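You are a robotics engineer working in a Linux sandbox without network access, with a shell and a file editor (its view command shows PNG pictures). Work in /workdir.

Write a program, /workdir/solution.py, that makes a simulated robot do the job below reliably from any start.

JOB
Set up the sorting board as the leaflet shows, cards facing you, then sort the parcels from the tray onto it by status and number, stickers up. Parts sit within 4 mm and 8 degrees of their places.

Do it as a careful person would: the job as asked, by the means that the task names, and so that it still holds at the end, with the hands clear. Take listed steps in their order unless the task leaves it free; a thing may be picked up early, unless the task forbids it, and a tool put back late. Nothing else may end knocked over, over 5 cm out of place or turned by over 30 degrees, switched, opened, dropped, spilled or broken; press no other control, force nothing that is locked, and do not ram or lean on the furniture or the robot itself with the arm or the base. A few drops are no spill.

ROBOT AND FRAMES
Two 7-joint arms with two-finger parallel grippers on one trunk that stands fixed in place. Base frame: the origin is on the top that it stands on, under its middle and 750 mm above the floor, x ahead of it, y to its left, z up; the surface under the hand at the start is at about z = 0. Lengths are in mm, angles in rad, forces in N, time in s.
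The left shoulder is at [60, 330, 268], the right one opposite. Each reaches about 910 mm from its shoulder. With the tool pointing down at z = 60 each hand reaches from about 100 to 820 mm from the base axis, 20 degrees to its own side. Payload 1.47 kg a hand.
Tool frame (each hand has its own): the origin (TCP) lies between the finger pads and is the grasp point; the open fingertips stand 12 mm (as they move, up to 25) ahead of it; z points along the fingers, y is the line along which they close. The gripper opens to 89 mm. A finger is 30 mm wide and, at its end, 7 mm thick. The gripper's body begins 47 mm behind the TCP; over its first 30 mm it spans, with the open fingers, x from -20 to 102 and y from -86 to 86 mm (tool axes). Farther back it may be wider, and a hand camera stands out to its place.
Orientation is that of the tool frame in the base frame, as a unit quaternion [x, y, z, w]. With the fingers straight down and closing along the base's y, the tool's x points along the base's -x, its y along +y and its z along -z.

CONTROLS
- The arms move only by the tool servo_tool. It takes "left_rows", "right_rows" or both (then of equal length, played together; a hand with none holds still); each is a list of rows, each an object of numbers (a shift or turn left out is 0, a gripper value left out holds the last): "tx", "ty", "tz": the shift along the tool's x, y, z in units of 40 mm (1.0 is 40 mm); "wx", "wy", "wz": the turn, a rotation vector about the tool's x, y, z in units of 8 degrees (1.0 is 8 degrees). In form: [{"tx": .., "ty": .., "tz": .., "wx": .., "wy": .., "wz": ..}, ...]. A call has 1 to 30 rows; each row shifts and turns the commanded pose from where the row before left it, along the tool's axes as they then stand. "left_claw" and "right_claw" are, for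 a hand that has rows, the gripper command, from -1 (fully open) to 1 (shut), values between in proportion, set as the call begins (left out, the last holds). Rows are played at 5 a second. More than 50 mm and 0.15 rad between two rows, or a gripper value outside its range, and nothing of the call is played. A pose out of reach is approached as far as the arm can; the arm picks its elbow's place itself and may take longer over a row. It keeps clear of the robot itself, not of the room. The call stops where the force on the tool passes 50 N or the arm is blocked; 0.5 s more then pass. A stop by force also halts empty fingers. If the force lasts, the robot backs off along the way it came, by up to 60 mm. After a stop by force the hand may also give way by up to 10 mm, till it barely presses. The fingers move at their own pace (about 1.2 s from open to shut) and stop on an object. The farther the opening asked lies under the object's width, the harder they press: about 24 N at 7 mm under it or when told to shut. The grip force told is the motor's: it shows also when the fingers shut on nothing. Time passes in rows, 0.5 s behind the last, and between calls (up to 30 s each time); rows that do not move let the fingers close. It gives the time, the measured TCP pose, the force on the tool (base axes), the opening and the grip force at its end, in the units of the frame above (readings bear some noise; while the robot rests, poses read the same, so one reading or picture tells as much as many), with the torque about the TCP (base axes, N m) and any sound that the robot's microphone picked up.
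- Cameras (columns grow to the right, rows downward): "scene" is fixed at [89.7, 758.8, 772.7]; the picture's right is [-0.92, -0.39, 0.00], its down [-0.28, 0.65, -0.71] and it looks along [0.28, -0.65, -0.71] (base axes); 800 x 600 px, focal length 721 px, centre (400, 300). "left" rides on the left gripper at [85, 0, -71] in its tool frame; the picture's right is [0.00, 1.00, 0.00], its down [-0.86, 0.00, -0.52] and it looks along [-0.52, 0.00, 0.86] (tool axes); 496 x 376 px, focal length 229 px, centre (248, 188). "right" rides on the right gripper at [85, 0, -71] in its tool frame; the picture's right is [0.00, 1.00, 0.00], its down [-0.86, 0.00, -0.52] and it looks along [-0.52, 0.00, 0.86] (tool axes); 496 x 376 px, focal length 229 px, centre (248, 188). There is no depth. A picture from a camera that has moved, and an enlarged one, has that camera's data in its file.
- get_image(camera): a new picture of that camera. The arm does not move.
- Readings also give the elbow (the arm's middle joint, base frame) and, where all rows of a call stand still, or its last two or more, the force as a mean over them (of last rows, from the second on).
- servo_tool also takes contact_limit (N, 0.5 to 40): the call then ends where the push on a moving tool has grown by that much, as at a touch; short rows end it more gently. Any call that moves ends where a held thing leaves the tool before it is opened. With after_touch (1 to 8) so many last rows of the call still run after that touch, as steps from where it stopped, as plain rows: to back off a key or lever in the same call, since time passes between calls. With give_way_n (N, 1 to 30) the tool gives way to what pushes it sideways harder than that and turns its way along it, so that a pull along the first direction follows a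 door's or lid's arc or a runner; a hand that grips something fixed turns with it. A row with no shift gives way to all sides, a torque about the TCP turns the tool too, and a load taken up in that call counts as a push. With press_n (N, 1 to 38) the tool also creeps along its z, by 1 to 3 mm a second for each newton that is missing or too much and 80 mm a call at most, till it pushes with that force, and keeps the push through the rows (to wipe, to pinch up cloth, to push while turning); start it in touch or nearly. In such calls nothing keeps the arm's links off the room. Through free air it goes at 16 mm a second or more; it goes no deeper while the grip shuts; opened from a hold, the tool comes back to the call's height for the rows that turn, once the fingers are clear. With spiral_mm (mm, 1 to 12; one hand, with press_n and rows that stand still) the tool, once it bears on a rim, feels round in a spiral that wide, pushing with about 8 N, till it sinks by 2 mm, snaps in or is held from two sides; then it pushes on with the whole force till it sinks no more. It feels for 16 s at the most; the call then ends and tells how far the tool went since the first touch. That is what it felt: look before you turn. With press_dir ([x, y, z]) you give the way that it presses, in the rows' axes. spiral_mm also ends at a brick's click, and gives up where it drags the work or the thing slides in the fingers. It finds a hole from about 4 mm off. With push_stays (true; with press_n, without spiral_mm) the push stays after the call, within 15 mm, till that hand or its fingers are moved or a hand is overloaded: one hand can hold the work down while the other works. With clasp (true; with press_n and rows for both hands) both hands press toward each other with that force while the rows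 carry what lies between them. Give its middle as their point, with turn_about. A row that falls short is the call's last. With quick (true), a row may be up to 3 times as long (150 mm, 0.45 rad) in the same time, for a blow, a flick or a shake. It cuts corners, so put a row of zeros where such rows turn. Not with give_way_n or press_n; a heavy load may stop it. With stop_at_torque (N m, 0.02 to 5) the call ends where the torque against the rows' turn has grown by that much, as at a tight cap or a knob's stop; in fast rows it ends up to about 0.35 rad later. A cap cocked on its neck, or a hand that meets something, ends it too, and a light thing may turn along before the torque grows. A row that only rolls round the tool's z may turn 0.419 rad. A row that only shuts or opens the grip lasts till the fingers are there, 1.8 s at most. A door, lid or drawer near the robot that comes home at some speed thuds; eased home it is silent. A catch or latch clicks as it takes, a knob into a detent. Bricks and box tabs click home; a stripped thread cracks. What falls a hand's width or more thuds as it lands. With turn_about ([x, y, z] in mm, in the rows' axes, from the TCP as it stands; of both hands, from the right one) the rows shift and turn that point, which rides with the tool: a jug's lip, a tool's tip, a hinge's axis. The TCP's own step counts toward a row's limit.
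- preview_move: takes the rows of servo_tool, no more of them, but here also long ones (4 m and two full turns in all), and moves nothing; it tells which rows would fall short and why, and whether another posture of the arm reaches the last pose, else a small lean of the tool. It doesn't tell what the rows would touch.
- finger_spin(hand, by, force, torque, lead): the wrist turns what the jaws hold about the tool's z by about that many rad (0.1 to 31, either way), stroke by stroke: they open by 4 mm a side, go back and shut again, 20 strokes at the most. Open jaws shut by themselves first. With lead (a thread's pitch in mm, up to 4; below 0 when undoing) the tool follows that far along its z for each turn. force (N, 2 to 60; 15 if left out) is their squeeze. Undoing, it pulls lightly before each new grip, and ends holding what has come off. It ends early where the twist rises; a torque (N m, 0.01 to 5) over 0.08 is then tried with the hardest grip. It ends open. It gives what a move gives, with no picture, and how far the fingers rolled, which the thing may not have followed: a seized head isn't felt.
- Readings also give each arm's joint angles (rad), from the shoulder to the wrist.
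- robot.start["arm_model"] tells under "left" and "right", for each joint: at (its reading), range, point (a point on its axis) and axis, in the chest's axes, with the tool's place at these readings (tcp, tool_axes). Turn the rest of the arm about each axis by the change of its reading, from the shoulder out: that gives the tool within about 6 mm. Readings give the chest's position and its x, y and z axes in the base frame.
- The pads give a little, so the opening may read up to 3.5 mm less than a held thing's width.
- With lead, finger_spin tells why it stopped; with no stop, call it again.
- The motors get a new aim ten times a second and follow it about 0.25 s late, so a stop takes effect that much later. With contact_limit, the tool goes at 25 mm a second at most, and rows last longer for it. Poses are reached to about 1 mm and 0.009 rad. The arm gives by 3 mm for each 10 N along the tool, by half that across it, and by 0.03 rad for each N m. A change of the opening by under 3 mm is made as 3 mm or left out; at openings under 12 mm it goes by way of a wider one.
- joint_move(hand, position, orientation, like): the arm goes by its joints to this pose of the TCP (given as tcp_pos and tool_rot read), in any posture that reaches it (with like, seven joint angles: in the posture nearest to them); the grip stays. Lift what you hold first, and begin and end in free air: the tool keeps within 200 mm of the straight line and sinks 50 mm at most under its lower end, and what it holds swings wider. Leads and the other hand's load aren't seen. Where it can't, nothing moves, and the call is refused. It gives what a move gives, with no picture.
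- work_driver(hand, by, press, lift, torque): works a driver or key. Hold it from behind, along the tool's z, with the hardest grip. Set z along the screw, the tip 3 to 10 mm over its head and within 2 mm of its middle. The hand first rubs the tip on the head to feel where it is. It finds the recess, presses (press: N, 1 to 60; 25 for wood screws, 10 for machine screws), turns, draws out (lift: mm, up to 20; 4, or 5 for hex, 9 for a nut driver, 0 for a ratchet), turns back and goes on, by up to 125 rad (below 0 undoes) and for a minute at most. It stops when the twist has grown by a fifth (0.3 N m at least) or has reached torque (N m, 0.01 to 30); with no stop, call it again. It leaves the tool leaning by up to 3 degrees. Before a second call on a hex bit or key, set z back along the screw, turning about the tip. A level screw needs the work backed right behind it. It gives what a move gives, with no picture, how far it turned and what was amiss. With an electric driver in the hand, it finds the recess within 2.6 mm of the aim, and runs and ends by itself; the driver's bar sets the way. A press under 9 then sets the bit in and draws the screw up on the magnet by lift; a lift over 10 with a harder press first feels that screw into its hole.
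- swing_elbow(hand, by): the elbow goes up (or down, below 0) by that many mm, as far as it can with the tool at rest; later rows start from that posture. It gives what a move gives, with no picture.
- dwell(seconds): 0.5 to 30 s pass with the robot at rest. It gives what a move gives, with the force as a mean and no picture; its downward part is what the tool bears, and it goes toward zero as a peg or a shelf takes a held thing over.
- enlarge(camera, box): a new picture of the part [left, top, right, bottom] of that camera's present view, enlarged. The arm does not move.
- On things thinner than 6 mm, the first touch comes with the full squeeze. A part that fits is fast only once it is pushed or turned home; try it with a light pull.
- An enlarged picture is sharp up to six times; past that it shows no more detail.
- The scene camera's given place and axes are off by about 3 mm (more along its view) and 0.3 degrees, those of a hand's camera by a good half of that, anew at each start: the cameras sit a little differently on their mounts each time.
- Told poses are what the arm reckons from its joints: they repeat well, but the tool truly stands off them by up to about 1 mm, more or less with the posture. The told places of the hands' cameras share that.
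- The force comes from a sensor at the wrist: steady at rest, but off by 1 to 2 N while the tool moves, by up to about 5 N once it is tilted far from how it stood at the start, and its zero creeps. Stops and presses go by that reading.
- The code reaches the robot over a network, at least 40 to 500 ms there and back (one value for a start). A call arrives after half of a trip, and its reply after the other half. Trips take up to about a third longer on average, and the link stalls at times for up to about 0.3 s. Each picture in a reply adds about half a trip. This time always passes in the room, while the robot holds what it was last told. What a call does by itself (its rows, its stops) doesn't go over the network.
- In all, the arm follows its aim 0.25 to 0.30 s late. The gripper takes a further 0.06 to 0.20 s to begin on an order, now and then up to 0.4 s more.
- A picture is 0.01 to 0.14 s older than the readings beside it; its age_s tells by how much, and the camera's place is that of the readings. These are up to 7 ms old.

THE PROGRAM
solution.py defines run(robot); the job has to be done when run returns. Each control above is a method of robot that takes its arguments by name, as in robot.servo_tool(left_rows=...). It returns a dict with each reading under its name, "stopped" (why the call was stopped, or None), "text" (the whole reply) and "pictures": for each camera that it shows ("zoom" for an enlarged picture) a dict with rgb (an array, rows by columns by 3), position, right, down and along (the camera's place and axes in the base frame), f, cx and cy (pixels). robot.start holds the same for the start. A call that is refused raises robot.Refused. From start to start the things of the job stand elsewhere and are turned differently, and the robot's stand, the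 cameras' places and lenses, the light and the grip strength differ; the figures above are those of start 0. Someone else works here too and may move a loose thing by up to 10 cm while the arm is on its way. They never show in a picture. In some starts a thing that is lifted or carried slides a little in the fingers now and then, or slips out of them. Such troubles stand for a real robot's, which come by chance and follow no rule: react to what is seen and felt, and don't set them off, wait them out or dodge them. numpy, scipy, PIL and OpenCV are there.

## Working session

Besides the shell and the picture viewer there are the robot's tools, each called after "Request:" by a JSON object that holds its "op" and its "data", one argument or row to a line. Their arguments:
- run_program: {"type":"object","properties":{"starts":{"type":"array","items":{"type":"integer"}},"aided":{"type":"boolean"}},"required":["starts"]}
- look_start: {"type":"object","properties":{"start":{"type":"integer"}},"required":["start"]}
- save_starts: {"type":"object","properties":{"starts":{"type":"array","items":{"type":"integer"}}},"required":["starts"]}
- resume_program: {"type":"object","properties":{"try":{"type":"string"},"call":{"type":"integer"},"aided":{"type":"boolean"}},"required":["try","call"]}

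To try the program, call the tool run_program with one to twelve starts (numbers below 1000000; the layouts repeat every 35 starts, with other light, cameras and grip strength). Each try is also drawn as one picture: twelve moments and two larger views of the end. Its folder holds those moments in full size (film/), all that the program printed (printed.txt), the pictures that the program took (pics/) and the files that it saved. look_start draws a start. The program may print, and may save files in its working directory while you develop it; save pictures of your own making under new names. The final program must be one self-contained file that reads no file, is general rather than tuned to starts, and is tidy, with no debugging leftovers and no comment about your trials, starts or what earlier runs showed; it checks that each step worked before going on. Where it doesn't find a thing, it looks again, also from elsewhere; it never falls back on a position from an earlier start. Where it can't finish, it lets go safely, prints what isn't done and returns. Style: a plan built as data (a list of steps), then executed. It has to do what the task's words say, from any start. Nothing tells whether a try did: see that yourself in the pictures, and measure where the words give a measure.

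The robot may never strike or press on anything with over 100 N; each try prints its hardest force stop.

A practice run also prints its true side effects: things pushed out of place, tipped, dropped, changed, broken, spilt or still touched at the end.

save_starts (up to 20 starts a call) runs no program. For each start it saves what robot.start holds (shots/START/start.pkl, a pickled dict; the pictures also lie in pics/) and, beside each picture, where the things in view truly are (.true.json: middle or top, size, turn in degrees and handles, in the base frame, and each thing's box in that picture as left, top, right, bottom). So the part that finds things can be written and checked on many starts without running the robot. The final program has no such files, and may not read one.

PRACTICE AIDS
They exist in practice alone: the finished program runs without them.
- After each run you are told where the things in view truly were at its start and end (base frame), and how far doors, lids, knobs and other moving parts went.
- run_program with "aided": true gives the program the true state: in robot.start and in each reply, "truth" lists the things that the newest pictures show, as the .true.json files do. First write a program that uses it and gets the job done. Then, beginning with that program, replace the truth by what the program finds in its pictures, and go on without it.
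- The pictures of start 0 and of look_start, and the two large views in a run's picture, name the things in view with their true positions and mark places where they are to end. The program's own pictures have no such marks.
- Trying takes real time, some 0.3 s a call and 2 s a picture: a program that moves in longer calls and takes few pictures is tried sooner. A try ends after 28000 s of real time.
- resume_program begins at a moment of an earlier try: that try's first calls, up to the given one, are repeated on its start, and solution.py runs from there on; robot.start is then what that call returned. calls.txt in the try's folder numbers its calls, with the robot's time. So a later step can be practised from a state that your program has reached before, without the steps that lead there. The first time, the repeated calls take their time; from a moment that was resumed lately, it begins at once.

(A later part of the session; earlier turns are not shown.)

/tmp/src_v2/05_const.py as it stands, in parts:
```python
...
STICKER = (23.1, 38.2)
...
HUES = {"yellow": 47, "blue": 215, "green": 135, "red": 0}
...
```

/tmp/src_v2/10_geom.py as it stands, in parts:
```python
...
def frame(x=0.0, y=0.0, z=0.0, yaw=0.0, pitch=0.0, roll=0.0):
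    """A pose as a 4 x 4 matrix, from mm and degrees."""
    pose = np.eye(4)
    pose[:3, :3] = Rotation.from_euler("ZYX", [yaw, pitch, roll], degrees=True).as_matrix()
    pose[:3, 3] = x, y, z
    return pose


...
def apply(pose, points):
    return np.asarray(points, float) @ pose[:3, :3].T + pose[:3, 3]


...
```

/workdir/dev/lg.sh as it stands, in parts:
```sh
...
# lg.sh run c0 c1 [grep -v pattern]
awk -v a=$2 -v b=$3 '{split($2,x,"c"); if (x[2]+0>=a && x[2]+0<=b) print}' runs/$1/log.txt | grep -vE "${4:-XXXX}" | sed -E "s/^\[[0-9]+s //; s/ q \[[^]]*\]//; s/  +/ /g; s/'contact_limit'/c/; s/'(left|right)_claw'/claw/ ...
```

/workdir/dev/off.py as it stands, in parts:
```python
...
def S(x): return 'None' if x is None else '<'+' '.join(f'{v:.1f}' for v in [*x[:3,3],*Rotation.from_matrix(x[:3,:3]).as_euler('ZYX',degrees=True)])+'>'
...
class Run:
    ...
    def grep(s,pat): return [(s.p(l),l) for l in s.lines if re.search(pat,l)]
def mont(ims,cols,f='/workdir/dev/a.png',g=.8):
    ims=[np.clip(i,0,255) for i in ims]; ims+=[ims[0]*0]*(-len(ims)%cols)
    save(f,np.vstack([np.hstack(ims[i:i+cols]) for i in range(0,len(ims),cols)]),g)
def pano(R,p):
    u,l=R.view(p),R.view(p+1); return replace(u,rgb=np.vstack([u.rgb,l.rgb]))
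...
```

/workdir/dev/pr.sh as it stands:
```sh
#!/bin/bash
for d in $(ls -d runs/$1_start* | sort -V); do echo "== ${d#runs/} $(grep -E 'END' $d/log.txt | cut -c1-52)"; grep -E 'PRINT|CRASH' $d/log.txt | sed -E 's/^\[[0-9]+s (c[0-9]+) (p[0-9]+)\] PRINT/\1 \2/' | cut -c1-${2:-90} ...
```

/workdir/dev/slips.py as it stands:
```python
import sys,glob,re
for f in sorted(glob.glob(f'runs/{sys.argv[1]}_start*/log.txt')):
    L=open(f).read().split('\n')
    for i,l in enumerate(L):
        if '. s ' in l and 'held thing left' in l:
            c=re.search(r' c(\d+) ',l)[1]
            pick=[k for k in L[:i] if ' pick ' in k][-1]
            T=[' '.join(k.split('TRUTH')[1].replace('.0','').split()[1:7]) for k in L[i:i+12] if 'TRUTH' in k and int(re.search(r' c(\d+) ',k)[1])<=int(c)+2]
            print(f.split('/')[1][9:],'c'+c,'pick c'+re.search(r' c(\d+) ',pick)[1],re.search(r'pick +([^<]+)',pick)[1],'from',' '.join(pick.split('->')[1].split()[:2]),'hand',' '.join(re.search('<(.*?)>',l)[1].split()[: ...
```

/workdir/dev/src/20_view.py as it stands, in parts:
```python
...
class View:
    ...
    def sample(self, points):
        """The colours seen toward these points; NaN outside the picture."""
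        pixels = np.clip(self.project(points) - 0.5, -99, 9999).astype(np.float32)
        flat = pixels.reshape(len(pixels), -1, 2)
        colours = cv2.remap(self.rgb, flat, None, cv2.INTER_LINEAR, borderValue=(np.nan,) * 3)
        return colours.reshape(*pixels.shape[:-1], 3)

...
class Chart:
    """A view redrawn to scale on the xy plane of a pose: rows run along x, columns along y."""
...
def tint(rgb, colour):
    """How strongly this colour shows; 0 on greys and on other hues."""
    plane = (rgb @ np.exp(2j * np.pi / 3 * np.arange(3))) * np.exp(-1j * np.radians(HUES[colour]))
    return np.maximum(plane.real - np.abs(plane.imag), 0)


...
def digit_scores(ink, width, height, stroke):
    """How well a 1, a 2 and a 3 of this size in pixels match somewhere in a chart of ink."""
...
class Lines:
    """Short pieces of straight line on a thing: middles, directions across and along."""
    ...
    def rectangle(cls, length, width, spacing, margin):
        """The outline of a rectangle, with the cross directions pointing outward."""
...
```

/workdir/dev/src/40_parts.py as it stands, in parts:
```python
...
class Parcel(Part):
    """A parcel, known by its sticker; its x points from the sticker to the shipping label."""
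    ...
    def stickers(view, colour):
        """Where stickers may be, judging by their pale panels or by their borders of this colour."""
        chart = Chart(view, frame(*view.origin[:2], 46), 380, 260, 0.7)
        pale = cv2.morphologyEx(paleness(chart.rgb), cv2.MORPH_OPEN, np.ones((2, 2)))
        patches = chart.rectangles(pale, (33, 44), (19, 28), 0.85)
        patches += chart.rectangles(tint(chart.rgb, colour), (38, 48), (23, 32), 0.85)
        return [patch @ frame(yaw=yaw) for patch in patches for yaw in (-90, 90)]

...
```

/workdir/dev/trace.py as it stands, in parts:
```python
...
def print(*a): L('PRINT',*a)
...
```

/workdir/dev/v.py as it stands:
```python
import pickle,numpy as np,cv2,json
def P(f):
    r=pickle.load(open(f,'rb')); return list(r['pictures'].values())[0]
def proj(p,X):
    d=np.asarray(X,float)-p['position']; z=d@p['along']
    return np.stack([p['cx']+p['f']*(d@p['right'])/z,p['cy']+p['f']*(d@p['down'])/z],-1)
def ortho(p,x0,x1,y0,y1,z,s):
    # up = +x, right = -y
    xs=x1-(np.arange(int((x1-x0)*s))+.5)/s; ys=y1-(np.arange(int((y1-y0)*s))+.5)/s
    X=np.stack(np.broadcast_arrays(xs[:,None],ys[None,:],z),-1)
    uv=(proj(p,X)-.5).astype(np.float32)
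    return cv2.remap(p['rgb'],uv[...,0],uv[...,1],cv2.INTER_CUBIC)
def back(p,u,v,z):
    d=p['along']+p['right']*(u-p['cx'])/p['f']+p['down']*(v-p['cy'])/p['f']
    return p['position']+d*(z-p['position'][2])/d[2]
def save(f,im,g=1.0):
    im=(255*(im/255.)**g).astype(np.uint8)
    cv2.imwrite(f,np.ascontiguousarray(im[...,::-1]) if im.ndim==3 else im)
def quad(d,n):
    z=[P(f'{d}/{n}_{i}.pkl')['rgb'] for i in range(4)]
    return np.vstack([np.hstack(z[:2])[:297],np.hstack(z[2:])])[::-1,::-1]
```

View /workdir/dev/a.png

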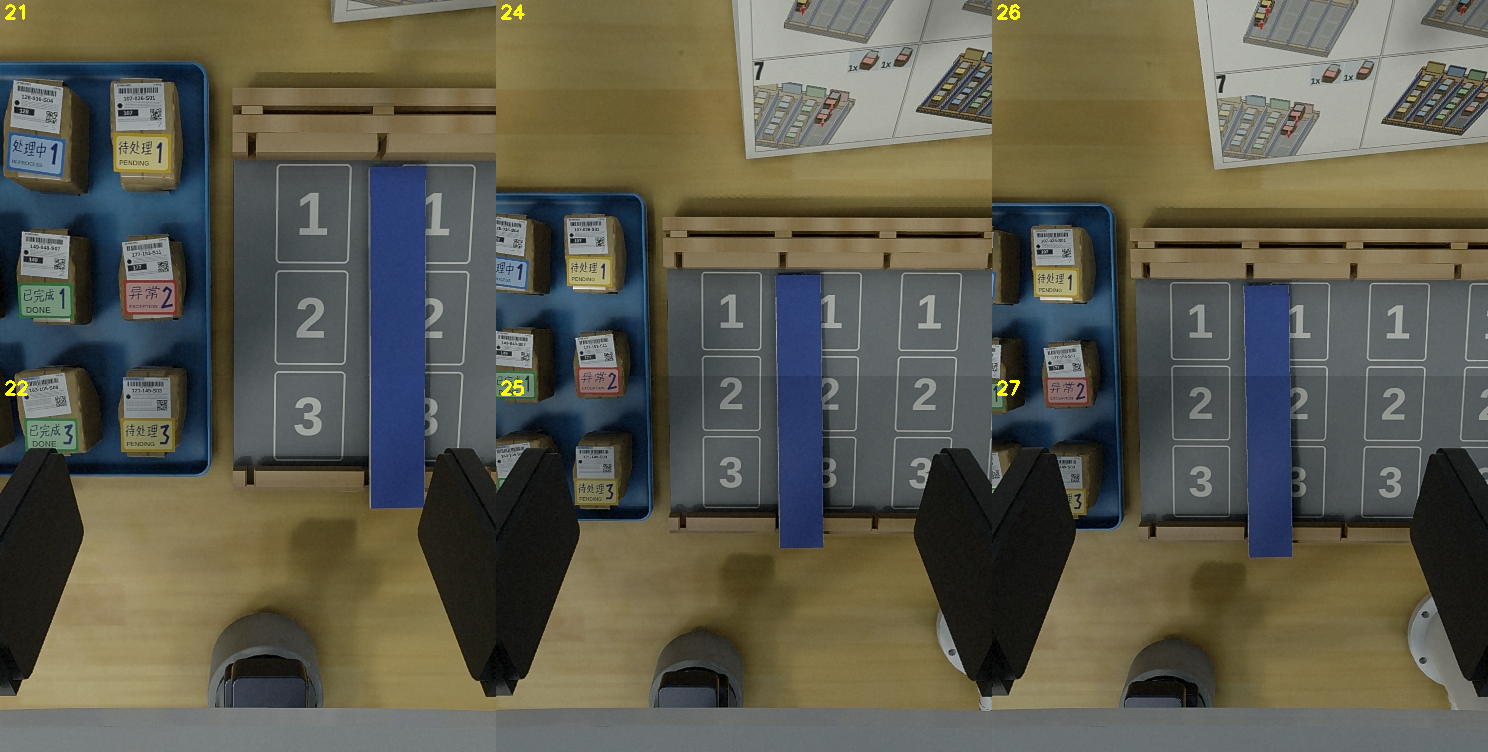

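Request:
{"op": "run_program", "data": {
  "starts": [23,26,30,31,32,33,34,37,41,81,59,63],
  "aided": true
}}

```text
start 23: the program ran to its end; ended at 944 s after 686 calls; force stops 0; side effects: none; picture: runs/016_start23/film.png
truly, at the start (base frame, mm): sorting board middle [374.0, 1.0, 16.0], turned -92.0 degrees; short divider middle [316.0, -274.0, 31.0], turned -90.0 degrees; short divider middle [316.0, -308.0, 31.0], turned -90.0 degrees; short divider middle [315.0, -342.0, 31.0], turned -90.0 degrees; short divider middle [315.0, -376.0, 31.0], turned -90.0 degrees; short divider middle [315.0, -410.0, 31.0], turned -90.0 degrees; lane card middle [520.0, -387.0, 43.0], turned -90.0 degrees; lane card middle [483.0, -298.0, 43.0], turned -90.0 degrees; lane card middle [521.0, -299.0, 43.0], turned -90.0 degrees; lane card middle [482.0, -386.0, 43.0], turned -90.0 degrees; small parcel middle [461.0, 293.0, 25.0], turned -91.0 degrees; small parcel middle [249.0, 449.0, 22.0], turned -86.0 degrees; small parcel middle [249.0, 293.0, 28.0], turned -91.0 degrees; small parcel middle [461.0, 371.0, 25.0], turned -94.0 degrees; small parcel middle [461.0, 527.0, 21.0], turned -93.0 degrees; small parcel middle [355.0, 449.0, 27.0], turned -88.0 degrees
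truly, at the end (base frame, mm): sorting board middle [374.0, 1.0, 16.0], turned -92.0 degrees; short divider middle [368.0, 201.0, 37.0], turned -92.0 degrees; short divider middle [364.0, 101.0, 37.0], turned -92.0 degrees; short divider middle [361.0, 2.0, 37.0], turned -92.0 degrees; short divider middle [359.0, -100.0, 37.0], turned -92.0 degrees; short divider middle [355.0, -198.0, 37.0], turned -92.0 degrees; lane card middle [524.0, 144.0, 49.0], turned -92.0 degrees; lane card middle [521.0, 46.0, 49.0], turned -92.0 degrees; lane card middle [517.0, -55.0, 49.0], turned -93.0 degrees; lane card middle [514.0, -156.0, 49.0], turned -92.0 degrees; small parcel middle [453.0, 148.0, 35.0], turned -92.0 degrees; small parcel middle [368.0, 150.0, 32.0], turned -93.0 degrees; small parcel middle [284.0, 153.0, 38.0], turned -93.0 degrees; small parcel middle [448.0, 48.0, 35.0], turned -91.0 degrees; small parcel middle [365.0, 51.0, 31.0], turned -91.0 degrees; small parcel middle [279.0, 54.0, 37.0], turned -91.0 degrees

start 26: the program ran to its end; ended at 1039 s after 684 calls; force stops 0; side effects: none; picture: runs/016_start26/film.png
truly, at the start (base frame, mm): sorting board middle [291.0, -43.0, 16.0], turned -93.0 degrees; short divider middle [313.0, -304.0, 31.0], turned -91.0 degrees; short divider middle [313.0, -338.0, 31.0], turned -91.0 degrees; short divider middle [312.0, -372.0, 31.0], turned -91.0 degrees; short divider middle [312.0, -406.0, 31.0], turned -91.0 degrees; short divider middle [311.0, -440.0, 31.0], turned -91.0 degrees; lane card middle [517.0, -420.0, 43.0], turned -91.0 degrees; lane card middle [480.0, -331.0, 43.0], turned -91.0 degrees; lane card middle [518.0, -332.0, 43.0], turned -91.0 degrees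; lane card middle [479.0, -419.0, 43.0], turned -91.0 degrees; small parcel middle [461.0, 243.0, 25.0], turned -91.0 degrees; small parcel middle [249.0, 399.0, 22.0], turned -86.0 degrees; small parcel middle [249.0, 243.0, 28.0], turned -91.0 degrees; small parcel middle [461.0, 321.0, 25.0], turned -94.0 degrees; small parcel middle [461.0, 477.0, 21.0], turned -93.0 degrees; small parcel middle [355.0, 399.0, 27.0], turned -88.0 degrees
truly, at the end (base frame, mm): sorting board middle [291.0, -43.0, 16.0], turned -93.0 degrees; short divider middle [287.0, 157.0, 37.0], turned -92.0 degrees; short divider middle [283.0, 57.0, 37.0], turned -92.0 degrees; short divider middle [277.0, -43.0, 37.0], turned -93.0 degrees; short divider middle [274.0, -143.0, 37.0], turned -93.0 degrees; short divider middle [270.0, -243.0, 37.0], turned -92.0 degrees; lane card middle [443.0, 102.0, 49.0], turned -93.0 degrees; lane card middle [437.0, 0.0, 49.0], turned -92.0 degrees; lane card middle [433.0, -100.0, 49.0], turned -92.0 degrees; lane card middle [429.0, -199.0, 49.0], turned -93.0 degrees; small parcel middle [370.0, 105.0, 35.0], turned -92.0 degrees; small parcel middle [286.0, 108.0, 32.0], turned -93.0 degrees; small parcel middle [201.0, 112.0, 38.0], turned -92.0 degrees; small parcel middle [365.0, 4.0, 35.0], turned -92.0 degrees; small parcel middle [281.0, 8.0, 31.0], turned -92.0 degrees; small parcel middle [198.0, 12.0, 37.0], turned -92.0 degrees

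start 30: the program ran to its end; ended at 1279 s after 857 calls; force stops 0; side effects: none; picture: runs/016_start30/film.png
truly, at the start (base frame, mm): sorting board middle [364.0, -94.0, 16.0], turned -88.0 degrees; short divider middle [298.0, -366.0, 31.0], turned -87.0 degrees; short divider middle [300.0, -400.0, 31.0], turned -87.0 degrees; short divider middle [302.0, -434.0, 31.0], turned -87.0 degrees; short divider middle [304.0, -468.0, 31.0], turned -87.0 degrees; short divider middle [306.0, -502.0, 31.0], turned -87.0 degrees; lane card middle [509.0, -466.0, 43.0], turned -87.0 degrees; lane card middle [466.0, -381.0, 43.0], turned -87.0 degrees; lane card middle [504.0, -379.0, 43.0], turned -87.0 degrees; lane card middle [471.0, -469.0, 43.0], turned -87.0 degrees; small parcel middle [461.0, 193.0, 25.0], turned -91.0 degrees; small parcel middle [249.0, 349.0, 22.0], turned -86.0 degrees; small parcel middle [249.0, 193.0, 28.0], turned -91.0 degrees; small parcel middle [461.0, 271.0, 25.0], turned -94.0 degrees; small parcel middle [461.0, 427.0, 21.0], turned -93.0 degrees; small parcel middle [355.0, 349.0, 27.0], turned -88.0 degrees
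truly, at the end (base frame, mm): sorting board middle [364.0, -94.0, 16.0], turned -88.0 degrees; short divider middle [344.0, 106.0, 37.0], turned -88.0 degrees; short divider middle [348.0, 6.0, 37.0], turned -88.0 degrees; short divider middle [350.0, -95.0, 37.0], turned -88.0 degrees; short divider middle [352.0, -193.0, 37.0], turned -88.0 degrees; short divider middle [355.0, -294.0, 37.0], turned -88.0 degrees; lane card middle [505.0, 61.0, 49.0], turned -88.0 degrees; lane card middle [508.0, -39.0, 49.0], turned -88.0 degrees; lane card middle [511.0, -139.0, 49.0], turned -88.0 degrees; lane card middle [513.0, -239.0, 49.0], turned -88.0 degrees; small parcel middle [432.0, 57.0, 35.0], turned -88.0 degrees; small parcel middle [349.0, 54.0, 32.0], turned -89.0 degrees; small parcel middle [264.0, 52.0, 38.0], turned -89.0 degrees; small parcel middle [435.0, -43.0, 35.0], turned -86.0 degrees; small parcel middle [351.0, -46.0, 31.0], turned -87.0 degrees; small parcel middle [268.0, -47.0, 37.0], turned -87.0 degrees

start 31: the program ran to its end; ended at 996 s after 728 calls; force stops 0; side effects: none; picture: runs/016_start31/film.png
truly, at the start (base frame, mm): sorting board middle [348.0, 2.0, 16.0], turned -87.0 degrees; short divider middle [329.0, -276.0, 31.0], turned -86.0 degrees; short divider middle [332.0, -310.0, 31.0], turned -86.0 degrees; short divider middle [334.0, -344.0, 31.0], turned -86.0 degrees; short divider middle [336.0, -378.0, 31.0], turned -86.0 degrees; short divider middle [339.0, -412.0, 31.0], turned -86.0 degrees; lane card middle [542.0, -374.0, 43.0], turned -86.0 degrees; lane card middle [498.0, -288.0, 43.0], turned -86.0 degrees; lane card middle [536.0, -286.0, 43.0], turned -86.0 degrees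; lane card middle [504.0, -376.0, 43.0], turned -86.0 degrees; small parcel middle [461.0, 293.0, 25.0], turned -91.0 degrees; small parcel middle [249.0, 449.0, 22.0], turned -86.0 degrees; small parcel middle [249.0, 293.0, 28.0], turned -91.0 degrees; small parcel middle [461.0, 371.0, 25.0], turned -94.0 degrees; small parcel middle [461.0, 527.0, 21.0], turned -93.0 degrees; small parcel middle [355.0, 449.0, 27.0], turned -88.0 degrees
truly, at the end (base frame, mm): sorting board middle [348.0, 2.0, 16.0], turned -87.0 degrees; short divider middle [327.0, 201.0, 37.0], turned -88.0 degrees; short divider middle [332.0, 101.0, 37.0], turned -88.0 degrees; short divider middle [336.0, 1.0, 37.0], turned -88.0 degrees; short divider middle [340.0, -99.0, 37.0], turned -88.0 degrees; short divider middle [344.0, -199.0, 37.0], turned -88.0 degrees; lane card middle [486.0, 158.0, 49.0], turned -88.0 degrees; lane card middle [491.0, 58.0, 49.0], turned -88.0 degrees; lane card middle [496.0, -42.0, 49.0], turned -87.0 degrees; lane card middle [499.0, -141.0, 49.0], turned -88.0 degrees; small parcel middle [413.0, 155.0, 35.0], turned -87.0 degrees; small parcel middle [330.0, 151.0, 32.0], turned -89.0 degrees; small parcel middle [246.0, 147.0, 38.0], turned -88.0 degrees; small parcel middle [419.0, 55.0, 35.0], turned -88.0 degrees; small parcel middle [334.0, 52.0, 31.0], turned -86.0 degrees; small parcel middle [250.0, 48.0, 37.0], turned -87.0 degrees

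start 32: the program ran to its end; ended at 900 s after 686 calls; force stops 0; side effects: none; picture: runs/016_start32/film.png
truly, at the start (base frame, mm): sorting board middle [346.0, -99.0, 16.0], turned -92.0 degrees; short divider middle [345.0, -364.0, 31.0], turned -92.0 degrees; short divider middle [343.0, -398.0, 31.0], turned -92.0 degrees; short divider middle [342.0, -432.0, 31.0], turned -92.0 degrees; short divider middle [340.0, -466.0, 31.0], turned -92.0 degrees; short divider middle [339.0, -500.0, 31.0], turned -92.0 degrees; lane card middle [545.0, -484.0, 43.0], turned -92.0 degrees; lane card middle [511.0, -395.0, 43.0], turned -92.0 degrees; lane card middle [549.0, -397.0, 43.0], turned -92.0 degrees; lane card middle [507.0, -483.0, 43.0], turned -92.0 degrees; small parcel middle [461.0, 193.0, 25.0], turned -91.0 degrees; small parcel middle [249.0, 349.0, 22.0], turned -86.0 degrees; small parcel middle [249.0, 193.0, 28.0], turned -91.0 degrees; small parcel middle [461.0, 271.0, 25.0], turned -94.0 degrees; small parcel middle [461.0, 427.0, 21.0], turned -93.0 degrees; small parcel middle [355.0, 349.0, 27.0], turned -88.0 degrees
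truly, at the end (base frame, mm): sorting board middle [346.0, -99.0, 16.0], turned -92.0 degrees; short divider middle [341.0, 101.0, 37.0], turned -92.0 degrees; short divider middle [337.0, 1.0, 37.0], turned -92.0 degrees; short divider middle [333.0, -99.0, 37.0], turned -92.0 degrees; short divider middle [330.0, -199.0, 37.0], turned -92.0 degrees; short divider middle [325.0, -299.0, 37.0], turned -92.0 degrees; lane card middle [497.0, 45.0, 49.0], turned -92.0 degrees; lane card middle [493.0, -55.0, 49.0], turned -92.0 degrees; lane card middle [489.0, -155.0, 49.0], turned -92.0 degrees; lane card middle [485.0, -256.0, 49.0], turned -92.0 degrees; small parcel middle [426.0, 48.0, 35.0], turned -93.0 degrees; small parcel middle [341.0, 52.0, 32.0], turned -92.0 degrees; small parcel middle [257.0, 54.0, 38.0], turned -92.0 degrees; small parcel middle [421.0, -52.0, 35.0], turned -92.0 degrees; small parcel middle [336.0, -48.0, 31.0], turned -93.0 degrees; small parcel middle [254.0, -45.0, 37.0], turned -93.0 degrees

start 33: the program ran to its end; ended at 974 s after 725 calls; force stops 0; side effects: none; picture: runs/016_start33/film.png
truly, at the start (base frame, mm): sorting board middle [353.0, 2.0, 16.0], turned -92.0 degrees; short divider middle [329.0, -278.0, 31.0], turned -86.0 degrees; short divider middle [331.0, -312.0, 31.0], turned -86.0 degrees; short divider middle [334.0, -346.0, 31.0], turned -86.0 degrees; short divider middle [336.0, -380.0, 31.0], turned -86.0 degrees; short divider middle [338.0, -414.0, 31.0], turned -86.0 degrees; lane card middle [541.0, -375.0, 43.0], turned -86.0 degrees; lane card middle [497.0, -290.0, 43.0], turned -86.0 degrees; lane card middle [535.0, -287.0, 43.0], turned -86.0 degrees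; lane card middle [503.0, -378.0, 43.0], turned -86.0 degrees; small parcel middle [461.0, 293.0, 25.0], turned -91.0 degrees; small parcel middle [249.0, 449.0, 22.0], turned -86.0 degrees; small parcel middle [249.0, 293.0, 28.0], turned -91.0 degrees; small parcel middle [461.0, 371.0, 25.0], turned -94.0 degrees; small parcel middle [461.0, 527.0, 21.0], turned -93.0 degrees; small parcel middle [355.0, 449.0, 27.0], turned -88.0 degrees
truly, at the end (base frame, mm): sorting board middle [353.0, 2.0, 16.0], turned -92.0 degrees; short divider middle [348.0, 203.0, 37.0], turned -92.0 degrees; short divider middle [346.0, 102.0, 37.0], turned -92.0 degrees; short divider middle [341.0, 2.0, 37.0], turned -92.0 degrees; short divider middle [337.0, -98.0, 37.0], turned -92.0 degrees; short divider middle [332.0, -198.0, 37.0], turned -92.0 degrees; lane card middle [505.0, 146.0, 49.0], turned -92.0 degrees; lane card middle [500.0, 46.0, 49.0], turned -93.0 degrees; lane card middle [496.0, -55.0, 49.0], turned -92.0 degrees; lane card middle [493.0, -154.0, 49.0], turned -92.0 degrees; small parcel middle [431.0, 150.0, 35.0], turned -92.0 degrees; small parcel middle [347.0, 153.0, 32.0], turned -94.0 degrees; small parcel middle [264.0, 156.0, 38.0], turned -93.0 degrees; small parcel middle [428.0, 49.0, 35.0], turned -91.0 degrees; small parcel middle [343.0, 53.0, 31.0], turned -93.0 degrees; small parcel middle [259.0, 57.0, 37.0], turned -92.0 degrees

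start 34: the program ran to its end; ended at 1122 s after 801 calls; force stops 0; side effects: none; picture: runs/016_start34/film.png
truly, at the start (base frame, mm): sorting board middle [354.0, -39.0, 16.0], turned -88.0 degrees; short divider middle [298.0, -318.0, 31.0], turned -89.0 degrees; short divider middle [299.0, -352.0, 31.0], turned -89.0 degrees; short divider middle [300.0, -386.0, 31.0], turned -89.0 degrees; short divider middle [301.0, -420.0, 31.0], turned -89.0 degrees; short divider middle [302.0, -454.0, 31.0], turned -89.0 degrees; lane card middle [506.0, -425.0, 43.0], turned -89.0 degrees; lane card middle [466.0, -338.0, 43.0], turned -89.0 degrees; lane card middle [504.0, -337.0, 43.0], turned -89.0 degrees; lane card middle [468.0, -426.0, 43.0], turned -89.0 degrees; small parcel middle [461.0, 243.0, 25.0], turned -91.0 degrees; small parcel middle [249.0, 399.0, 22.0], turned -86.0 degrees; small parcel middle [249.0, 243.0, 28.0], turned -91.0 degrees; small parcel middle [461.0, 321.0, 25.0], turned -94.0 degrees; small parcel middle [461.0, 477.0, 21.0], turned -93.0 degrees; small parcel middle [355.0, 399.0, 27.0], turned -88.0 degrees
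truly, at the end (base frame, mm): sorting board middle [354.0, -39.0, 16.0], turned -88.0 degrees; short divider middle [333.0, 161.0, 37.0], turned -88.0 degrees; short divider middle [336.0, 61.0, 37.0], turned -88.0 degrees; short divider middle [341.0, -40.0, 37.0], turned -88.0 degrees; short divider middle [344.0, -140.0, 37.0], turned -88.0 degrees; short divider middle [349.0, -239.0, 37.0], turned -88.0 degrees; lane card middle [494.0, 116.0, 49.0], turned -88.0 degrees; lane card middle [497.0, 16.0, 49.0], turned -88.0 degrees; lane card middle [500.0, -84.0, 49.0], turned -88.0 degrees; small parcel middle [420.0, 112.0, 35.0], turned -88.0 degrees; small parcel middle [337.0, 109.0, 32.0], turned -88.0 degrees; small parcel middle [254.0, 106.0, 38.0], turned -88.0 degrees; small parcel middle [424.0, 11.0, 35.0], turned -88.0 degrees; small parcel middle [340.0, 9.0, 31.0], turned -88.0 degrees; small parcel middle [257.0, 5.0, 37.0], turned -88.0 degrees; small parcel middle [428.0, -88.0, 34.0], turned -88.0 degrees

start 37: the program ran to its end; ended at 1268 s after 721 calls; force stops 0; side effects: none; picture: runs/016_start37/film.png
truly, at the start (base frame, mm): sorting board middle [276.0, -1.0, 16.0], turned -93.0 degrees; short divider middle [313.0, -275.0, 31.0], turned -88.0 degrees; short divider middle [314.0, -309.0, 31.0], turned -88.0 degrees; short divider middle [315.0, -343.0, 31.0], turned -88.0 degrees; short divider middle [316.0, -377.0, 31.0], turned -88.0 degrees; short divider middle [318.0, -411.0, 31.0], turned -88.0 degrees; lane card middle [522.0, -379.0, 43.0], turned -88.0 degrees; lane card middle [480.0, -293.0, 43.0], turned -88.0 degrees; lane card middle [518.0, -292.0, 43.0], turned -88.0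 degrees; lane card middle [484.0, -381.0, 43.0], turned -88.0 degrees; small parcel middle [461.0, 293.0, 25.0], turned -91.0 degrees; small parcel middle [249.0, 449.0, 22.0], turned -86.0 degrees; small parcel middle [249.0, 293.0, 28.0], turned -91.0 degrees; small parcel middle [468.0, 365.0, 25.0], turned 85.0 degrees; small parcel middle [461.0, 527.0, 21.0], turned -93.0 degrees; small parcel middle [355.0, 449.0, 27.0], turned -88.0 degrees
truly, at the end (base frame, mm): sorting board middle [276.0, -1.0, 16.0], turned -93.0 degrees; short divider middle [272.0, 200.0, 37.0], turned -93.0 degrees; short divider middle [269.0, 100.0, 37.0], turned -93.0 degrees; short divider middle [263.0, 1.0, 37.0], turned -93.0 degrees; short divider middle [259.0, -99.0, 37.0], turned -93.0 degrees; short divider middle [254.0, -199.0, 37.0], turned -93.0 degrees; lane card middle [429.0, 142.0, 49.0], turned -93.0 degrees; lane card middle [424.0, 43.0, 49.0], turned -93.0 degrees; lane card middle [419.0, -58.0, 49.0], turned -93.0 degrees; lane card middle [414.0, -157.0, 49.0], turned -93.0 degrees; small parcel middle [357.0, 146.0, 35.0], turned -93.0 degrees; small parcel middle [273.0, 150.0, 32.0], turned -94.0 degrees; small parcel middle [188.0, 153.0, 38.0], turned -93.0 degrees; small parcel middle [350.0, 46.0, 35.0], turned -90.0 degrees; small parcel middle [268.0, 49.0, 31.0], turned -92.0 degrees; small parcel middle [184.0, 54.0, 37.0], turned -92.0 degrees

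start 41: the program ran to its end; ended at 1200 s after 807 calls; force stops 0; side effects: none; picture: runs/016_start41/film.png
truly, at the start (base frame, mm): sorting board middle [310.0, 28.0, 16.0], turned 1.0 degrees; short divider middle [329.0, -276.0, 31.0], turned -85.0 degrees; short divider middle [332.0, -310.0, 31.0], turned -85.0 degrees; short divider middle [334.0, -344.0, 31.0], turned -85.0 degrees; short divider middle [337.0, -377.0, 31.0], turned -85.0 degrees; short divider middle [340.0, -411.0, 31.0], turned -85.0 degrees; lane card middle [542.0, -371.0, 43.0], turned -85.0 degrees; lane card middle [497.0, -287.0, 43.0], turned -85.0 degrees; lane card middle [535.0, -284.0, 43.0], turned -85.0 degrees; lane card middle [504.0, -374.0, 43.0], turned -85.0 degrees; small parcel middle [461.0, 293.0, 25.0], turned -91.0 degrees; small parcel middle [249.0, 449.0, 22.0], turned -86.0 degrees; small parcel middle [249.0, 293.0, 28.0], turned -91.0 degrees; small parcel middle [656.0, 406.0, 21.0], turned -22.0 degrees; small parcel middle [461.0, 527.0, 21.0], turned -93.0 degrees; small parcel middle [355.0, 449.0, 27.0], turned -88.0 degrees
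truly, at the end (base frame, mm): sorting board middle [310.0, 28.0, 16.0], turned 1.0 degrees; short divider middle [110.0, 14.0, 37.0], turned 0.0 degrees; short divider middle [210.0, 15.0, 37.0], turned 1.0 degrees; short divider middle [310.0, 14.0, 37.0], turned 1.0 degrees; short divider middle [410.0, 16.0, 37.0], turned 1.0 degrees; short divider middle [510.0, 16.0, 37.0], turned 1.0 degrees; lane card middle [160.0, 171.0, 49.0], turned 0.0 degrees; lane card middle [259.0, 172.0, 49.0], turned 1.0 degrees; lane card middle [359.0, 173.0, 49.0], turned 1.0 degrees; lane card middle [459.0, 175.0, 49.0], turned 1.0 degrees; small parcel middle [160.0, 98.0, 35.0], turned 1.0 degrees; small parcel middle [160.0, 14.0, 32.0], turned 2.0 degrees; small parcel middle [160.0, -68.0, 38.0], turned 0.0 degrees; small parcel middle [260.0, 98.0, 35.0], turned 2.0 degrees; small parcel middle [260.0, 16.0, 31.0], turned 1.0 degrees; small parcel middle [261.0, -68.0, 37.0], turned 2.0 degrees

start 81: the program ran to its end; ended at 1111 s after 714 calls; force stops 0; side effects: none; picture: runs/016_start81/film.png
truly, at the start (base frame, mm): sorting board middle [285.0, -5.0, 16.0], turned 2.0 degrees; short divider middle [320.0, -268.0, 31.0], turned -85.0 degrees; short divider middle [323.0, -302.0, 31.0], turned -85.0 degrees; short divider middle [326.0, -336.0, 31.0], turned -85.0 degrees; short divider middle [328.0, -370.0, 31.0], turned -85.0 degrees; short divider middle [331.0, -403.0, 31.0], turned -85.0 degrees; lane card middle [534.0, -363.0, 43.0], turned -85.0 degrees; lane card middle [488.0, -278.0, 43.0], turned -85.0 degrees; lane card middle [526.0, -275.0, 43.0], turned -85.0 degrees; lane card middle [496.0, -366.0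, 43.0], turned -85.0 degrees; small parcel middle [461.0, 293.0, 25.0], turned -91.0 degrees; small parcel middle [249.0, 449.0, 22.0], turned -86.0 degrees; small parcel middle [249.0, 293.0, 28.0], turned -91.0 degrees; small parcel middle [461.0, 371.0, 25.0], turned -94.0 degrees; small parcel middle [461.0, 527.0, 21.0], turned -93.0 degrees; small parcel middle [355.0, 449.0, 27.0], turned -88.0 degrees
truly, at the end (base frame, mm): sorting board middle [285.0, -5.0, 16.0], turned 2.0 degrees; short divider middle [85.0, -26.0, 37.0], turned 2.0 degrees; short divider middle [185.0, -21.0, 37.0], turned 2.0 degrees; short divider middle [285.0, -18.0, 37.0], turned 3.0 degrees; short divider middle [386.0, -14.0, 37.0], turned 2.0 degrees; short divider middle [485.0, -9.0, 37.0], turned 2.0 degrees; lane card middle [130.0, 135.0, 49.0], turned 2.0 degrees; lane card middle [229.0, 139.0, 49.0], turned 2.0 degrees; lane card middle [330.0, 143.0, 49.0], turned 2.0 degrees; lane card middle [429.0, 146.0, 49.0], turned 3.0 degrees; small parcel middle [133.0, 61.0, 35.0], turned 2.0 degrees; small parcel middle [136.0, -24.0, 32.0], turned 2.0 degrees; small parcel middle [138.0, -106.0, 38.0], turned 2.0 degrees; small parcel middle [233.0, 66.0, 35.0], turned 3.0 degrees; small parcel middle [237.0, -19.0, 31.0], turned 2.0 degrees; small parcel middle [240.0, -102.0, 37.0], turned 2.0 degrees

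start 59: the program ran to its end; ended at 1677 s after 972 calls; force stops 9, the hardest at 68 N; side effects: none; picture: runs/016_start59/film.png
truly, at the start (base frame, mm): sorting board middle [335.0, -194.0, 16.0], turned -92.0 degrees; short divider middle [271.0, -475.0, 31.0], turned -85.0 degrees; short divider middle [274.0, -508.0, 31.0], turned -85.0 degrees; short divider middle [277.0, -542.0, 31.0], turned -85.0 degrees; short divider middle [280.0, -576.0, 31.0], turned -85.0 degrees; short divider middle [283.0, -610.0, 31.0], turned -85.0 degrees; lane card middle [485.0, -568.0, 43.0], turned -85.0 degrees; lane card middle [439.0, -484.0, 43.0], turned -85.0 degrees; lane card middle [477.0, -481.0, 43.0], turned -85.0 degrees; lane card middle [447.0, -572.0, 43.0], turned -85.0 degrees; small parcel middle [461.0, 93.0, 25.0], turned -91.0 degrees; small parcel middle [249.0, 249.0, 22.0], turned -86.0 degrees; small parcel middle [249.0, 93.0, 28.0], turned -91.0 degrees; small parcel middle [461.0, 171.0, 25.0], turned -94.0 degrees; small parcel middle [461.0, 327.0, 21.0], turned -93.0 degrees; small parcel middle [355.0, 249.0, 27.0], turned -88.0 degrees
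truly, at the end (base frame, mm): sorting board middle [335.0, -194.0, 16.0], turned -92.0 degrees; short divider middle [328.0, 7.0, 37.0], turned -92.0 degrees; short divider middle [325.0, -94.0, 37.0], turned -92.0 degrees; short divider middle [323.0, -194.0, 37.0], turned -92.0 degrees; short divider middle [320.0, -294.0, 37.0], turned -92.0 degrees; short divider middle [317.0, -394.0, 37.0], turned -92.0 degrees; lane card middle [482.0, -149.0, 49.0], turned -92.0 degrees; lane card middle [478.0, -249.0, 49.0], turned -92.0 degrees; lane card middle [476.0, -350.0, 49.0], turned -92.0 degrees; small parcel middle [410.0, -48.0, 35.0], turned -92.0 degrees; small parcel middle [327.0, -46.0, 32.0], turned -92.0 degrees; small parcel middle [243.0, -43.0, 38.0], turned -92.0 degrees; small parcel middle [409.0, -147.0, 35.0], turned -92.0 degrees; small parcel middle [325.0, -145.0, 31.0], turned -92.0 degrees; small parcel middle [240.0, -143.0, 37.0], turned -92.0 degrees; small parcel middle [406.0, -246.0, 34.0], turned -92.0 degrees

start 63: the program ran to its end; ended at 1192 s after 753 calls; force stops 0; side effects: none; picture: runs/016_start63/film.png
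truly, at the start (base frame, mm): sorting board middle [376.0, 4.0, 16.0], turned -89.0 degrees; short divider middle [337.0, -261.0, 31.0], turned -90.0 degrees; short divider middle [337.0, -295.0, 31.0], turned -90.0 degrees; short divider middle [336.0, -329.0, 31.0], turned -90.0 degrees; short divider middle [336.0, -363.0, 31.0], turned -90.0 degrees; short divider middle [336.0, -397.0, 31.0], turned -90.0 degrees; lane card middle [541.0, -374.0, 43.0], turned -90.0 degrees; lane card middle [504.0, -286.0, 43.0], turned -90.0 degrees; lane card middle [542.0, -286.0, 43.0], turned -90.0 degrees; lane card middle [503.0, -374.0, 43.0], turned -90.0 degrees; small parcel middle [461.0, 293.0, 25.0], turned -91.0 degrees; small parcel middle [249.0, 449.0, 22.0], turned -86.0 degrees; small parcel middle [249.0, 293.0, 28.0], turned -91.0 degrees; small parcel middle [564.0, 374.0, 21.0], turned 81.0 degrees; small parcel middle [461.0, 527.0, 21.0], turned -93.0 degrees; small parcel middle [355.0, 449.0, 27.0], turned -88.0 degrees
truly, at the end (base frame, mm): sorting board middle [376.0, 4.0, 16.0], turned -89.0 degrees; short divider middle [362.0, 204.0, 37.0], turned -89.0 degrees; short divider middle [361.0, 104.0, 37.0], turned -89.0 degrees; short divider middle [363.0, 4.0, 37.0], turned -89.0 degrees; short divider middle [364.0, -96.0, 37.0], turned -89.0 degrees; short divider middle [364.0, -196.0, 37.0], turned -89.0 degrees; lane card middle [520.0, 155.0, 49.0], turned -89.0 degrees; lane card middle [521.0, 56.0, 49.0], turned -89.0 degrees; lane card middle [522.0, -44.0, 49.0], turned -89.0 degrees; lane card middle [522.0, -144.0, 49.0], turned -90.0 degrees; small parcel middle [449.0, 154.0, 35.0], turned -89.0 degrees; small parcel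 middle [363.0, 153.0, 32.0], turned -90.0 degrees; small parcel middle [279.0, 153.0, 38.0], turned -90.0 degrees; small parcel middle [446.0, 54.0, 35.0], turned -87.0 degrees; small parcel middle [364.0, 54.0, 31.0], turned -89.0 degrees; small parcel middle [280.0, 52.0, 37.0], turned -88.0 degrees
```

```bash
cd /workdir; dev/pr.sh 016 110 && python3 dev/slips.py 016; grep -c REFUSED runs/016*/log.txt | grep -v ':0'; grep -h "inspect.*False" runs/016*/log.txt | wc -l
```

```text
== 016_start23 [944s c686 p260] END real 1429.02 cpu 103.75 04:53:3
c686 p260 Done.
== 016_start26 [1039s c684 p260] END real 1522.19 cpu 97.70 04:53:1
c684 p260 Done.
== 016_start30 [1279s c857 p306] END real 1865.55 cpu 117.54 04:53:
c283 p79 divider 5: it doesn't sit in its place
c603 p189 green parcel 1: the green parcel 1 isn't where it was
c631 p198 green parcel 1: the fingers met something
c857 p306 Done.
== 016_start31 [996s c728 p273] END real 1486.26 cpu 107.35 04:53:1
c421 p138 blue parcel 1: stopped in row 5 (left hand): the held thing left the tool; the commanded pose is now
c728 p273 Done.
== 016_start32 [900s c686 p260] END real 1356.06 cpu 100.96 04:54:0
c686 p260 Done.
== 016_start33 [974s c725 p274] END real 1479.26 cpu 100.15 04:53:3
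c76 p25 divider 1: it doesn't sit in its place
c725 p274 Done.
== 016_start34 [1122s c801 p348] END real 1619.57 cpu 102.87 04:54:
c585 p212 green parcel 3: no green parcel 3 is to be seen
c638 p246 green parcel 3: no green parcel 3 is to be seen
c691 p280 green parcel 3: no green parcel 3 is to be seen
c744 p314 green parcel 3: no green parcel 3 is to be seen
c797 p348 green parcel 3: no green parcel 3 is to be seen
c801 p348 Not done: green parcel 3, red parcel 1, red parcel 2
== 016_start37 [1268s c721 p268] END real 1665.13 cpu 100.14 04:54:
c721 p268 Done.
== 016_start41 [1200s c807 p307] END real 1709.41 cpu 101.00 04:53:
c64 p20 divider 1: stopped in row 1 (right hand): the held thing left the tool; the commanded pose is now the 
c96 p32 divider 1: it doesn't sit in its place
c138 p46 divider 1: it doesn't sit in its place
c498 p172 blue parcel 1: the blue parcel 1 isn't where it was
c807 p307 Done.
== 016_start59 [1677s c971 p439] END real 2231.03 cpu 143.83 04:54:
c343 p118 yellow parcel 2: the yellow parcel 2 isn't where it was
c570 p213 green parcel 2: no green parcel 2 is to be seen
c623 p247 green parcel 2: no green parcel 2 is to be seen
c676 p281 green parcel 2: no green parcel 2 is to be seen
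c729 p315 green parcel 2: no green parcel 2 is to be seen
c971 p439 Done.
== 016_start63 [1192s c753 p284] END real 1693.50 cpu 100.73 04:53:
c344 p112 yellow parcel 1: the yellow parcel 1 isn't where it was
c672 p227 divider 2: the fingers met something
c753 p284 Done.
== 016_start81 [1111s c712 p273] END real 1595.84 cpu 98.00 04:53:3
c286 p98 red card: the red card isn't where it was
c712 p273 Done.
31 c418 pick c417 blue parcel 1  from <460.6 370.1 hand 460.9 370.1 114.4 -7.9 row 5  ['parcel 461 370 25 -98 0']
41 c62 pick c60 divider  from <328.9 -275.2 hand 374.0 -261.8 141.1 6.4 row 1  ['divider 344 -272 39 -84 4']
runs/016_start59/log.txt:1
runs/016_start81/log.txt:2
18
```

```bash
cd /workdir && grep -h REFUSED runs/016*/log.txt | cut -c1-250; grep -n "stopped\|force" runs/016_start59/log.txt | grep -v TOUCH | cut -c1-330 | head -5; for s in 016_start*; do :; done; for d in runs/016_start*; do grep -B1 -h "inspect.*False" $d/log.txt | grep -v '^--' | paste - - | sed -E "s/\[[0-9]+s //g; s/ +/ /g; s/board.*//; s/^/${d##*start} /; s/-?0\.0\b/0/g" | cut -c1-190; done
```

```text
[1437s c824 p358] REFUSED joint_move it found no way there; nothing moved
[123s c72 p22] REFUSED joint_move it found no way there; nothing moved
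[1030s c628 p213] REFUSED joint_move it found no way there; nothing moved
735:[1012s c546 p197]       . j l 0  <439.2 475.3 401.7 -5.3 -13.9 -0.7> F [ 1.  -2.9 -1.9] w 88.40 q [ -0.4  -0.4  -0.    2.    0.1   1.3  -0.5   1.  307.  559. ] stops so far: 1, the hardest at 52 N stopped (left hand): the force on the tool passed its limit at 52 N (the readings are from after the stop); the commanded pose is
736:[1015s c549 p199]       . j l 0  <450.7 478.7 405.0 -3.9 -14.9 0.3> F [-0.6 -2.  -0.9] w 82.00 q [ -0.4  -0.4  -0.    2.    0.1   1.3  -0.5   6.  309.  560. ] stops so far: 2, the hardest at 52 N stopped (left hand): the force on the tool passed its limit at 50 N (the readings are from after the stop); the commanded pose is 
756:[1088s c599 p231]       . j l 0  <436.3 478.4 400.2 -4.4 -13.9 -0.8> F [ 1.2 -2.6 -2. ] w 79.20 q [ -0.4  -0.4  -0.    2.    0.1   1.3  -0.5  -1.  306.  558. ] stops so far: 3, the hardest at 52 N stopped (left hand): the force on the tool passed its limit at 50 N (the readings are from after the stop); the commanded pose is
757:[1091s c602 p233]       . j l 0  <452.4 481.9 405.7 -3.8 -16.0 0.6> F [-1.  -2.9 -1.1] w 73.20 q [ -0.4  -0.4  -0.    2.    0.1   1.3  -0.5   4.  308.  560. ] stops so far: 4, the hardest at 68 N stopped (left hand): the force on the tool passed its limit at 68 N (the readings are from after the stop); the commanded pose is 
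777:[1161s c652 p265]       . j l 0  <435.5 482.9 402.5 -4.9 -14.3 -0.7> F [ 0.8  0.1 -0.1] w 66.00 q [ -0.4  -0.4  -0.    2.    0.1   1.3  -0.6  -0.  304.  558. ] stops so far: 5, the hardest at 68 N stopped (left hand): the force on the tool passed its limit at 50 N (the readings are from after the stop); the commanded pose is
30 c283 p79] fit <357.1 -292.9 59.2 1.6 0 0> -> (<353.5 -292.0 62.3 1.6 0 0>, ([ 3 3 24 24]))	c283 p79] inspect divider 5 False 
30 c287 p82] fit <356.9 -292.8 59.3 1.5 0 0> -> (<353.4 -292.1 62.2 1.6 0 0>, ([ 3 3 24 24]))	c287 p82] inspect divider 5 False 
30 c608 p192] bfit <418.8 -142.9 62.5 1.5 0 0> -> <418.8 -142.9 62.5 1.5 0 0> [0 0 0 0] [0 0 0 0]	c608 p192] inspect green parcel 1 False 
30 c636 p201] bfit <417.9 -143.2 55.1 1.6 0 0> -> <417.9 -143.2 55.1 1.6 0 0> [0 0 0 0] [0 0 0 0]	c636 p201] inspect green parcel 1 False 
31 c426 p141] bfit <399.8 54.3 56.8 2.5 0 0> -> <396.1 54.2 57.2 2.5 0 0> [4 0 0 0] [4 0 0 0]	c426 p141] inspect blue parcel 1 False 
33 c76 p25] fit <348.1 200.2 59.7 -2.3 0 0> -> (<346.9 202.6 65.7 -1.9 0 0>, ([ 3 3 24 24]))	c76 p25] inspect divider 1 False 
33 c80 p28] fit <348.2 200.1 59.6 -2.4 0 0> -> (<350.5 202.4 74.2 -2.0 0 0>, ([ 1 3 23 23]))	c80 p28] inspect divider 1 False 
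41 c69 p23] fit <110.2 14.6 59.3 90.6 0 0> -> (<116.1 22.6 61.5 91.2 0 0>, ([3 1 1 1]))	c69 p23] inspect divider 1 False 
41 c96 p32] fit <110.1 14.5 59.3 90.6 0 0> -> (<110.1 18.7 67.4 90.5 0 0>, ([ 3 3 24 24]))	c96 p32] inspect divider 1 False 
41 c100 p35] fit <110.1 14.5 59.3 90.6 0 0> -> (<110.3 18.7 67.4 90.5 0 0>, ([ 3 3 24 24]))	c100 p35] inspect divider 1 False 
41 c138 p46] fit <110.3 14.4 59.3 90.6 0 0> -> (<110.2 10.1 62.6 90.8 0 0>, ([ 3 3 24 24]))	c138 p46] inspect divider 1 False 
41 c142 p49] fit <110.1 14.6 59.3 90.6 0 0> -> (<110.1 10.3 63.0 90.8 0 0>, ([ 3 3 24 24]))	c142 p49] inspect divider 1 False 
41 c503 p175] bfit <259.9 82.2 62.1 90.7 0 0> -> <259.9 82.2 62.1 90.7 0 0> [0 0 0 0] [0 0 0 0]	c503 p175] inspect blue parcel 1 False 
59 c348 p121] bfit <307.4 -44.4 61.5 -1.6 0 0> -> <307.4 -44.4 61.5 -1.6 0 0> [0 0 0 0] [0 0 0 0]	c348 p121] inspect yellow parcel 2 False 
63 c349 p115] bfit <428.5 154.4 61.8 0.4 0 0> -> <428.5 154.4 61.8 0.4 0 0> [0 0 0 0] [0 0 0 0]	c349 p115] inspect yellow parcel 1 False 
63 c656 p220] fit <361.6 104.0 58.9 0.4 0 0> -> (<360.6 104.2 58.4 0.5 0 0>, ([ 3 3 4 24]))	c656 p220] inspect divider 2 False 
63 c660 p223] fit <361.6 104.0 58.9 0.4 0 0> -> (<360.5 104.7 58.4 0.5 0 0>, ([ 3 3 24 4]))	c660 p223] inspect divider 2 False 
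81 c291 p101] fit <427.9 145.5 84.5 -177.6 0 0> -> (<428.2 137.4 84.4 -177.6 0 0>, ([ 0 0 0 24]))	c291 p101] inspect red card False 
```

```bash
cd /workdir && cat > dev/t3.py <<'E'
from off import *
ims=[]
for d,n,xy in (('016_start34',3,(249,321)),('016_start59',2,(355,327))):
  R=Run(d); P=Parcel('green',n); p0=R.grep(f'>> put +green parcel {n}')[0][0]
  for p in (p0+1,p0+3,p0+5):
    v=pano(R,p); st=[s for s in Parcel.stickers(v,'green') if np.hypot(s[0,3]-xy[0],s[1,3]-xy[1])<35]
    print(p,v.origin,[S(s) for s in st])
    for s in st:
        rim = Lines.rectangle(STICKER[0] + 2, STICKER[1] + 2, 2, 2)
        border = np.median(np.nan_to_num(v.sample(apply(s, rim.points))), axis=0)
        ink = -Chart(v, s @ frame(-0.5, -13), 11.7, 8.4, 0.3).rgb[..., :2].mean(-1)
        print('  ',border,[round(float(tint(border,c)),1) for c in HUES],digit_scores(ink,24,50,7))
    ims.append(Chart(v,frame(*xy,46),50,50,.3).rgb[::-1,::-1])
mont(ims,3)
E
python3 dev/t3.py
```

```text
179 [399.19 358.6  480.05] ['<232.0 318.8 46.0 0.0 0.0 0.0>', '<232.0 318.8 46.0 180.0 0.0 0.0>', '<230.9 319.2 46.0 -1.0 0.0 0.0>', '<230.9 319.2 46.0 179.0 0.0 0.0>']
   [ 83.05 109.96  66.04] [0.0, 0.0, 7.0, 0.0] [0.7  0.47 0.93]
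   [ 83.05 109.96  66.04] [0.0, 0.0, 7.0, 0.0] [0.22 0.24 0.42]
   [ 84.9  106.48  68.28] [0.0, 0.0, 3.5, 0.0] [0.69 0.47 0.93]
   [ 84.9  106.48  68.28] [0.0, 0.0, 3.5, 0.0] [0.23 0.25 0.41]
181 [409.8  399.3  479.95] ['<231.4 318.5 46.0 0.0 0.0 0.0>', '<231.4 318.5 46.0 180.0 0.0 0.0>', '<230.7 318.9 46.0 0.0 0.0 0.0>', '<230.7 318.9 46.0 180.0 0.0 0.0>']
   [76.02 97.8  58.64] [0.0, 0.0, 3.1, 0.0] [0.68 0.49 0.93]
   [76.02 97.8  58.64] [0.0, 0.0, 3.1, 0.0] [0.2  0.22 0.38]
   [77.67 97.04 56.95] [2.7, 0.0, 0.0, 0.0] [0.68 0.49 0.93]
   [77.67 97.04 56.95] [2.7, 0.0, 0.0, 0.0] [0.2  0.23 0.38]
183 [410.   239.3  479.75] ['<232.3 320.5 46.0 0.0 0.0 0.0>', '<232.3 320.5 46.0 180.0 0.0 0.0>', '<230.6 320.5 46.0 0.0 0.0 0.0>', '<230.6 320.5 46.0 180.0 0.0 0.0>']
   [100.04 125.29  87.24] [0.0, 0.0, 8.8, 0.0] [0.68 0.49 0.93]
   [100.04 125.29  87.24] [0.0, 0.0, 8.8, 0.0] [0.21 0.18 0.41]
   [ 96.12 108.46  79.86] [4.0, 0.0, 0.0, 0.0] [0.68 0.49 0.94]
   [ 96.12 108.46  79.86] [4.0, 0.0, 0.0, 0.0] [0.23 0.21 0.41]
180 [401.08 205.7  484.1 ] ['<335.0 322.1 46.0 -5.7 0.0 0.0>', '<335.0 322.1 46.0 174.3 0.0 0.0>', '<333.8 320.8 46.0 -8.1 0.0 0.0>', '<333.8 320.8 46.0 171.9 0.0 0.0>']
   [81.43 97.93 61.82] [3.7, 0.0, 0.0, 0.0] [0.57 0.91 0.61]
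   [81.43 97.93 61.82] [3.7, 0.0, 0.0, 0.0] [0.23 0.16 0.35]
   [ 78.53 101.03  62.3 ] [0.0, 0.0, 4.4, 0.0] [0.6  0.91 0.62]
   [ 78.53 101.03  62.3 ] [0.0, 0.0, 4.4, 0.0] [0.23 0.19 0.31]
182 [411.08 238.6  483.8 ] ['<335.9 322.4 46.0 -5.7 0.0 0.0>', '<335.9 322.4 46.0 174.3 0.0 0.0>', '<335.2 321.2 46.0 -9.6 0.0 0.0>', '<335.2 321.2 46.0 170.4 0.0 0.0>']
   [77.76 94.31 58.71] [3.3, 0.0, 0.0, 0.0] [0.58 0.92 0.61]
   [77.76 94.31 58.71] [3.3, 0.0, 0.0, 0.0] [0.3  0.25 0.44]
   [75.52 94.48 60.71] [0.0, 0.0, 2.9, 0.0] [0.62 0.91 0.63]
   [75.52 94.48 60.71] [0.0, 0.0, 2.9, 0.0] [0.29 0.24 0.4 ]
184 [410.46  79.61 483.8 ] []
```

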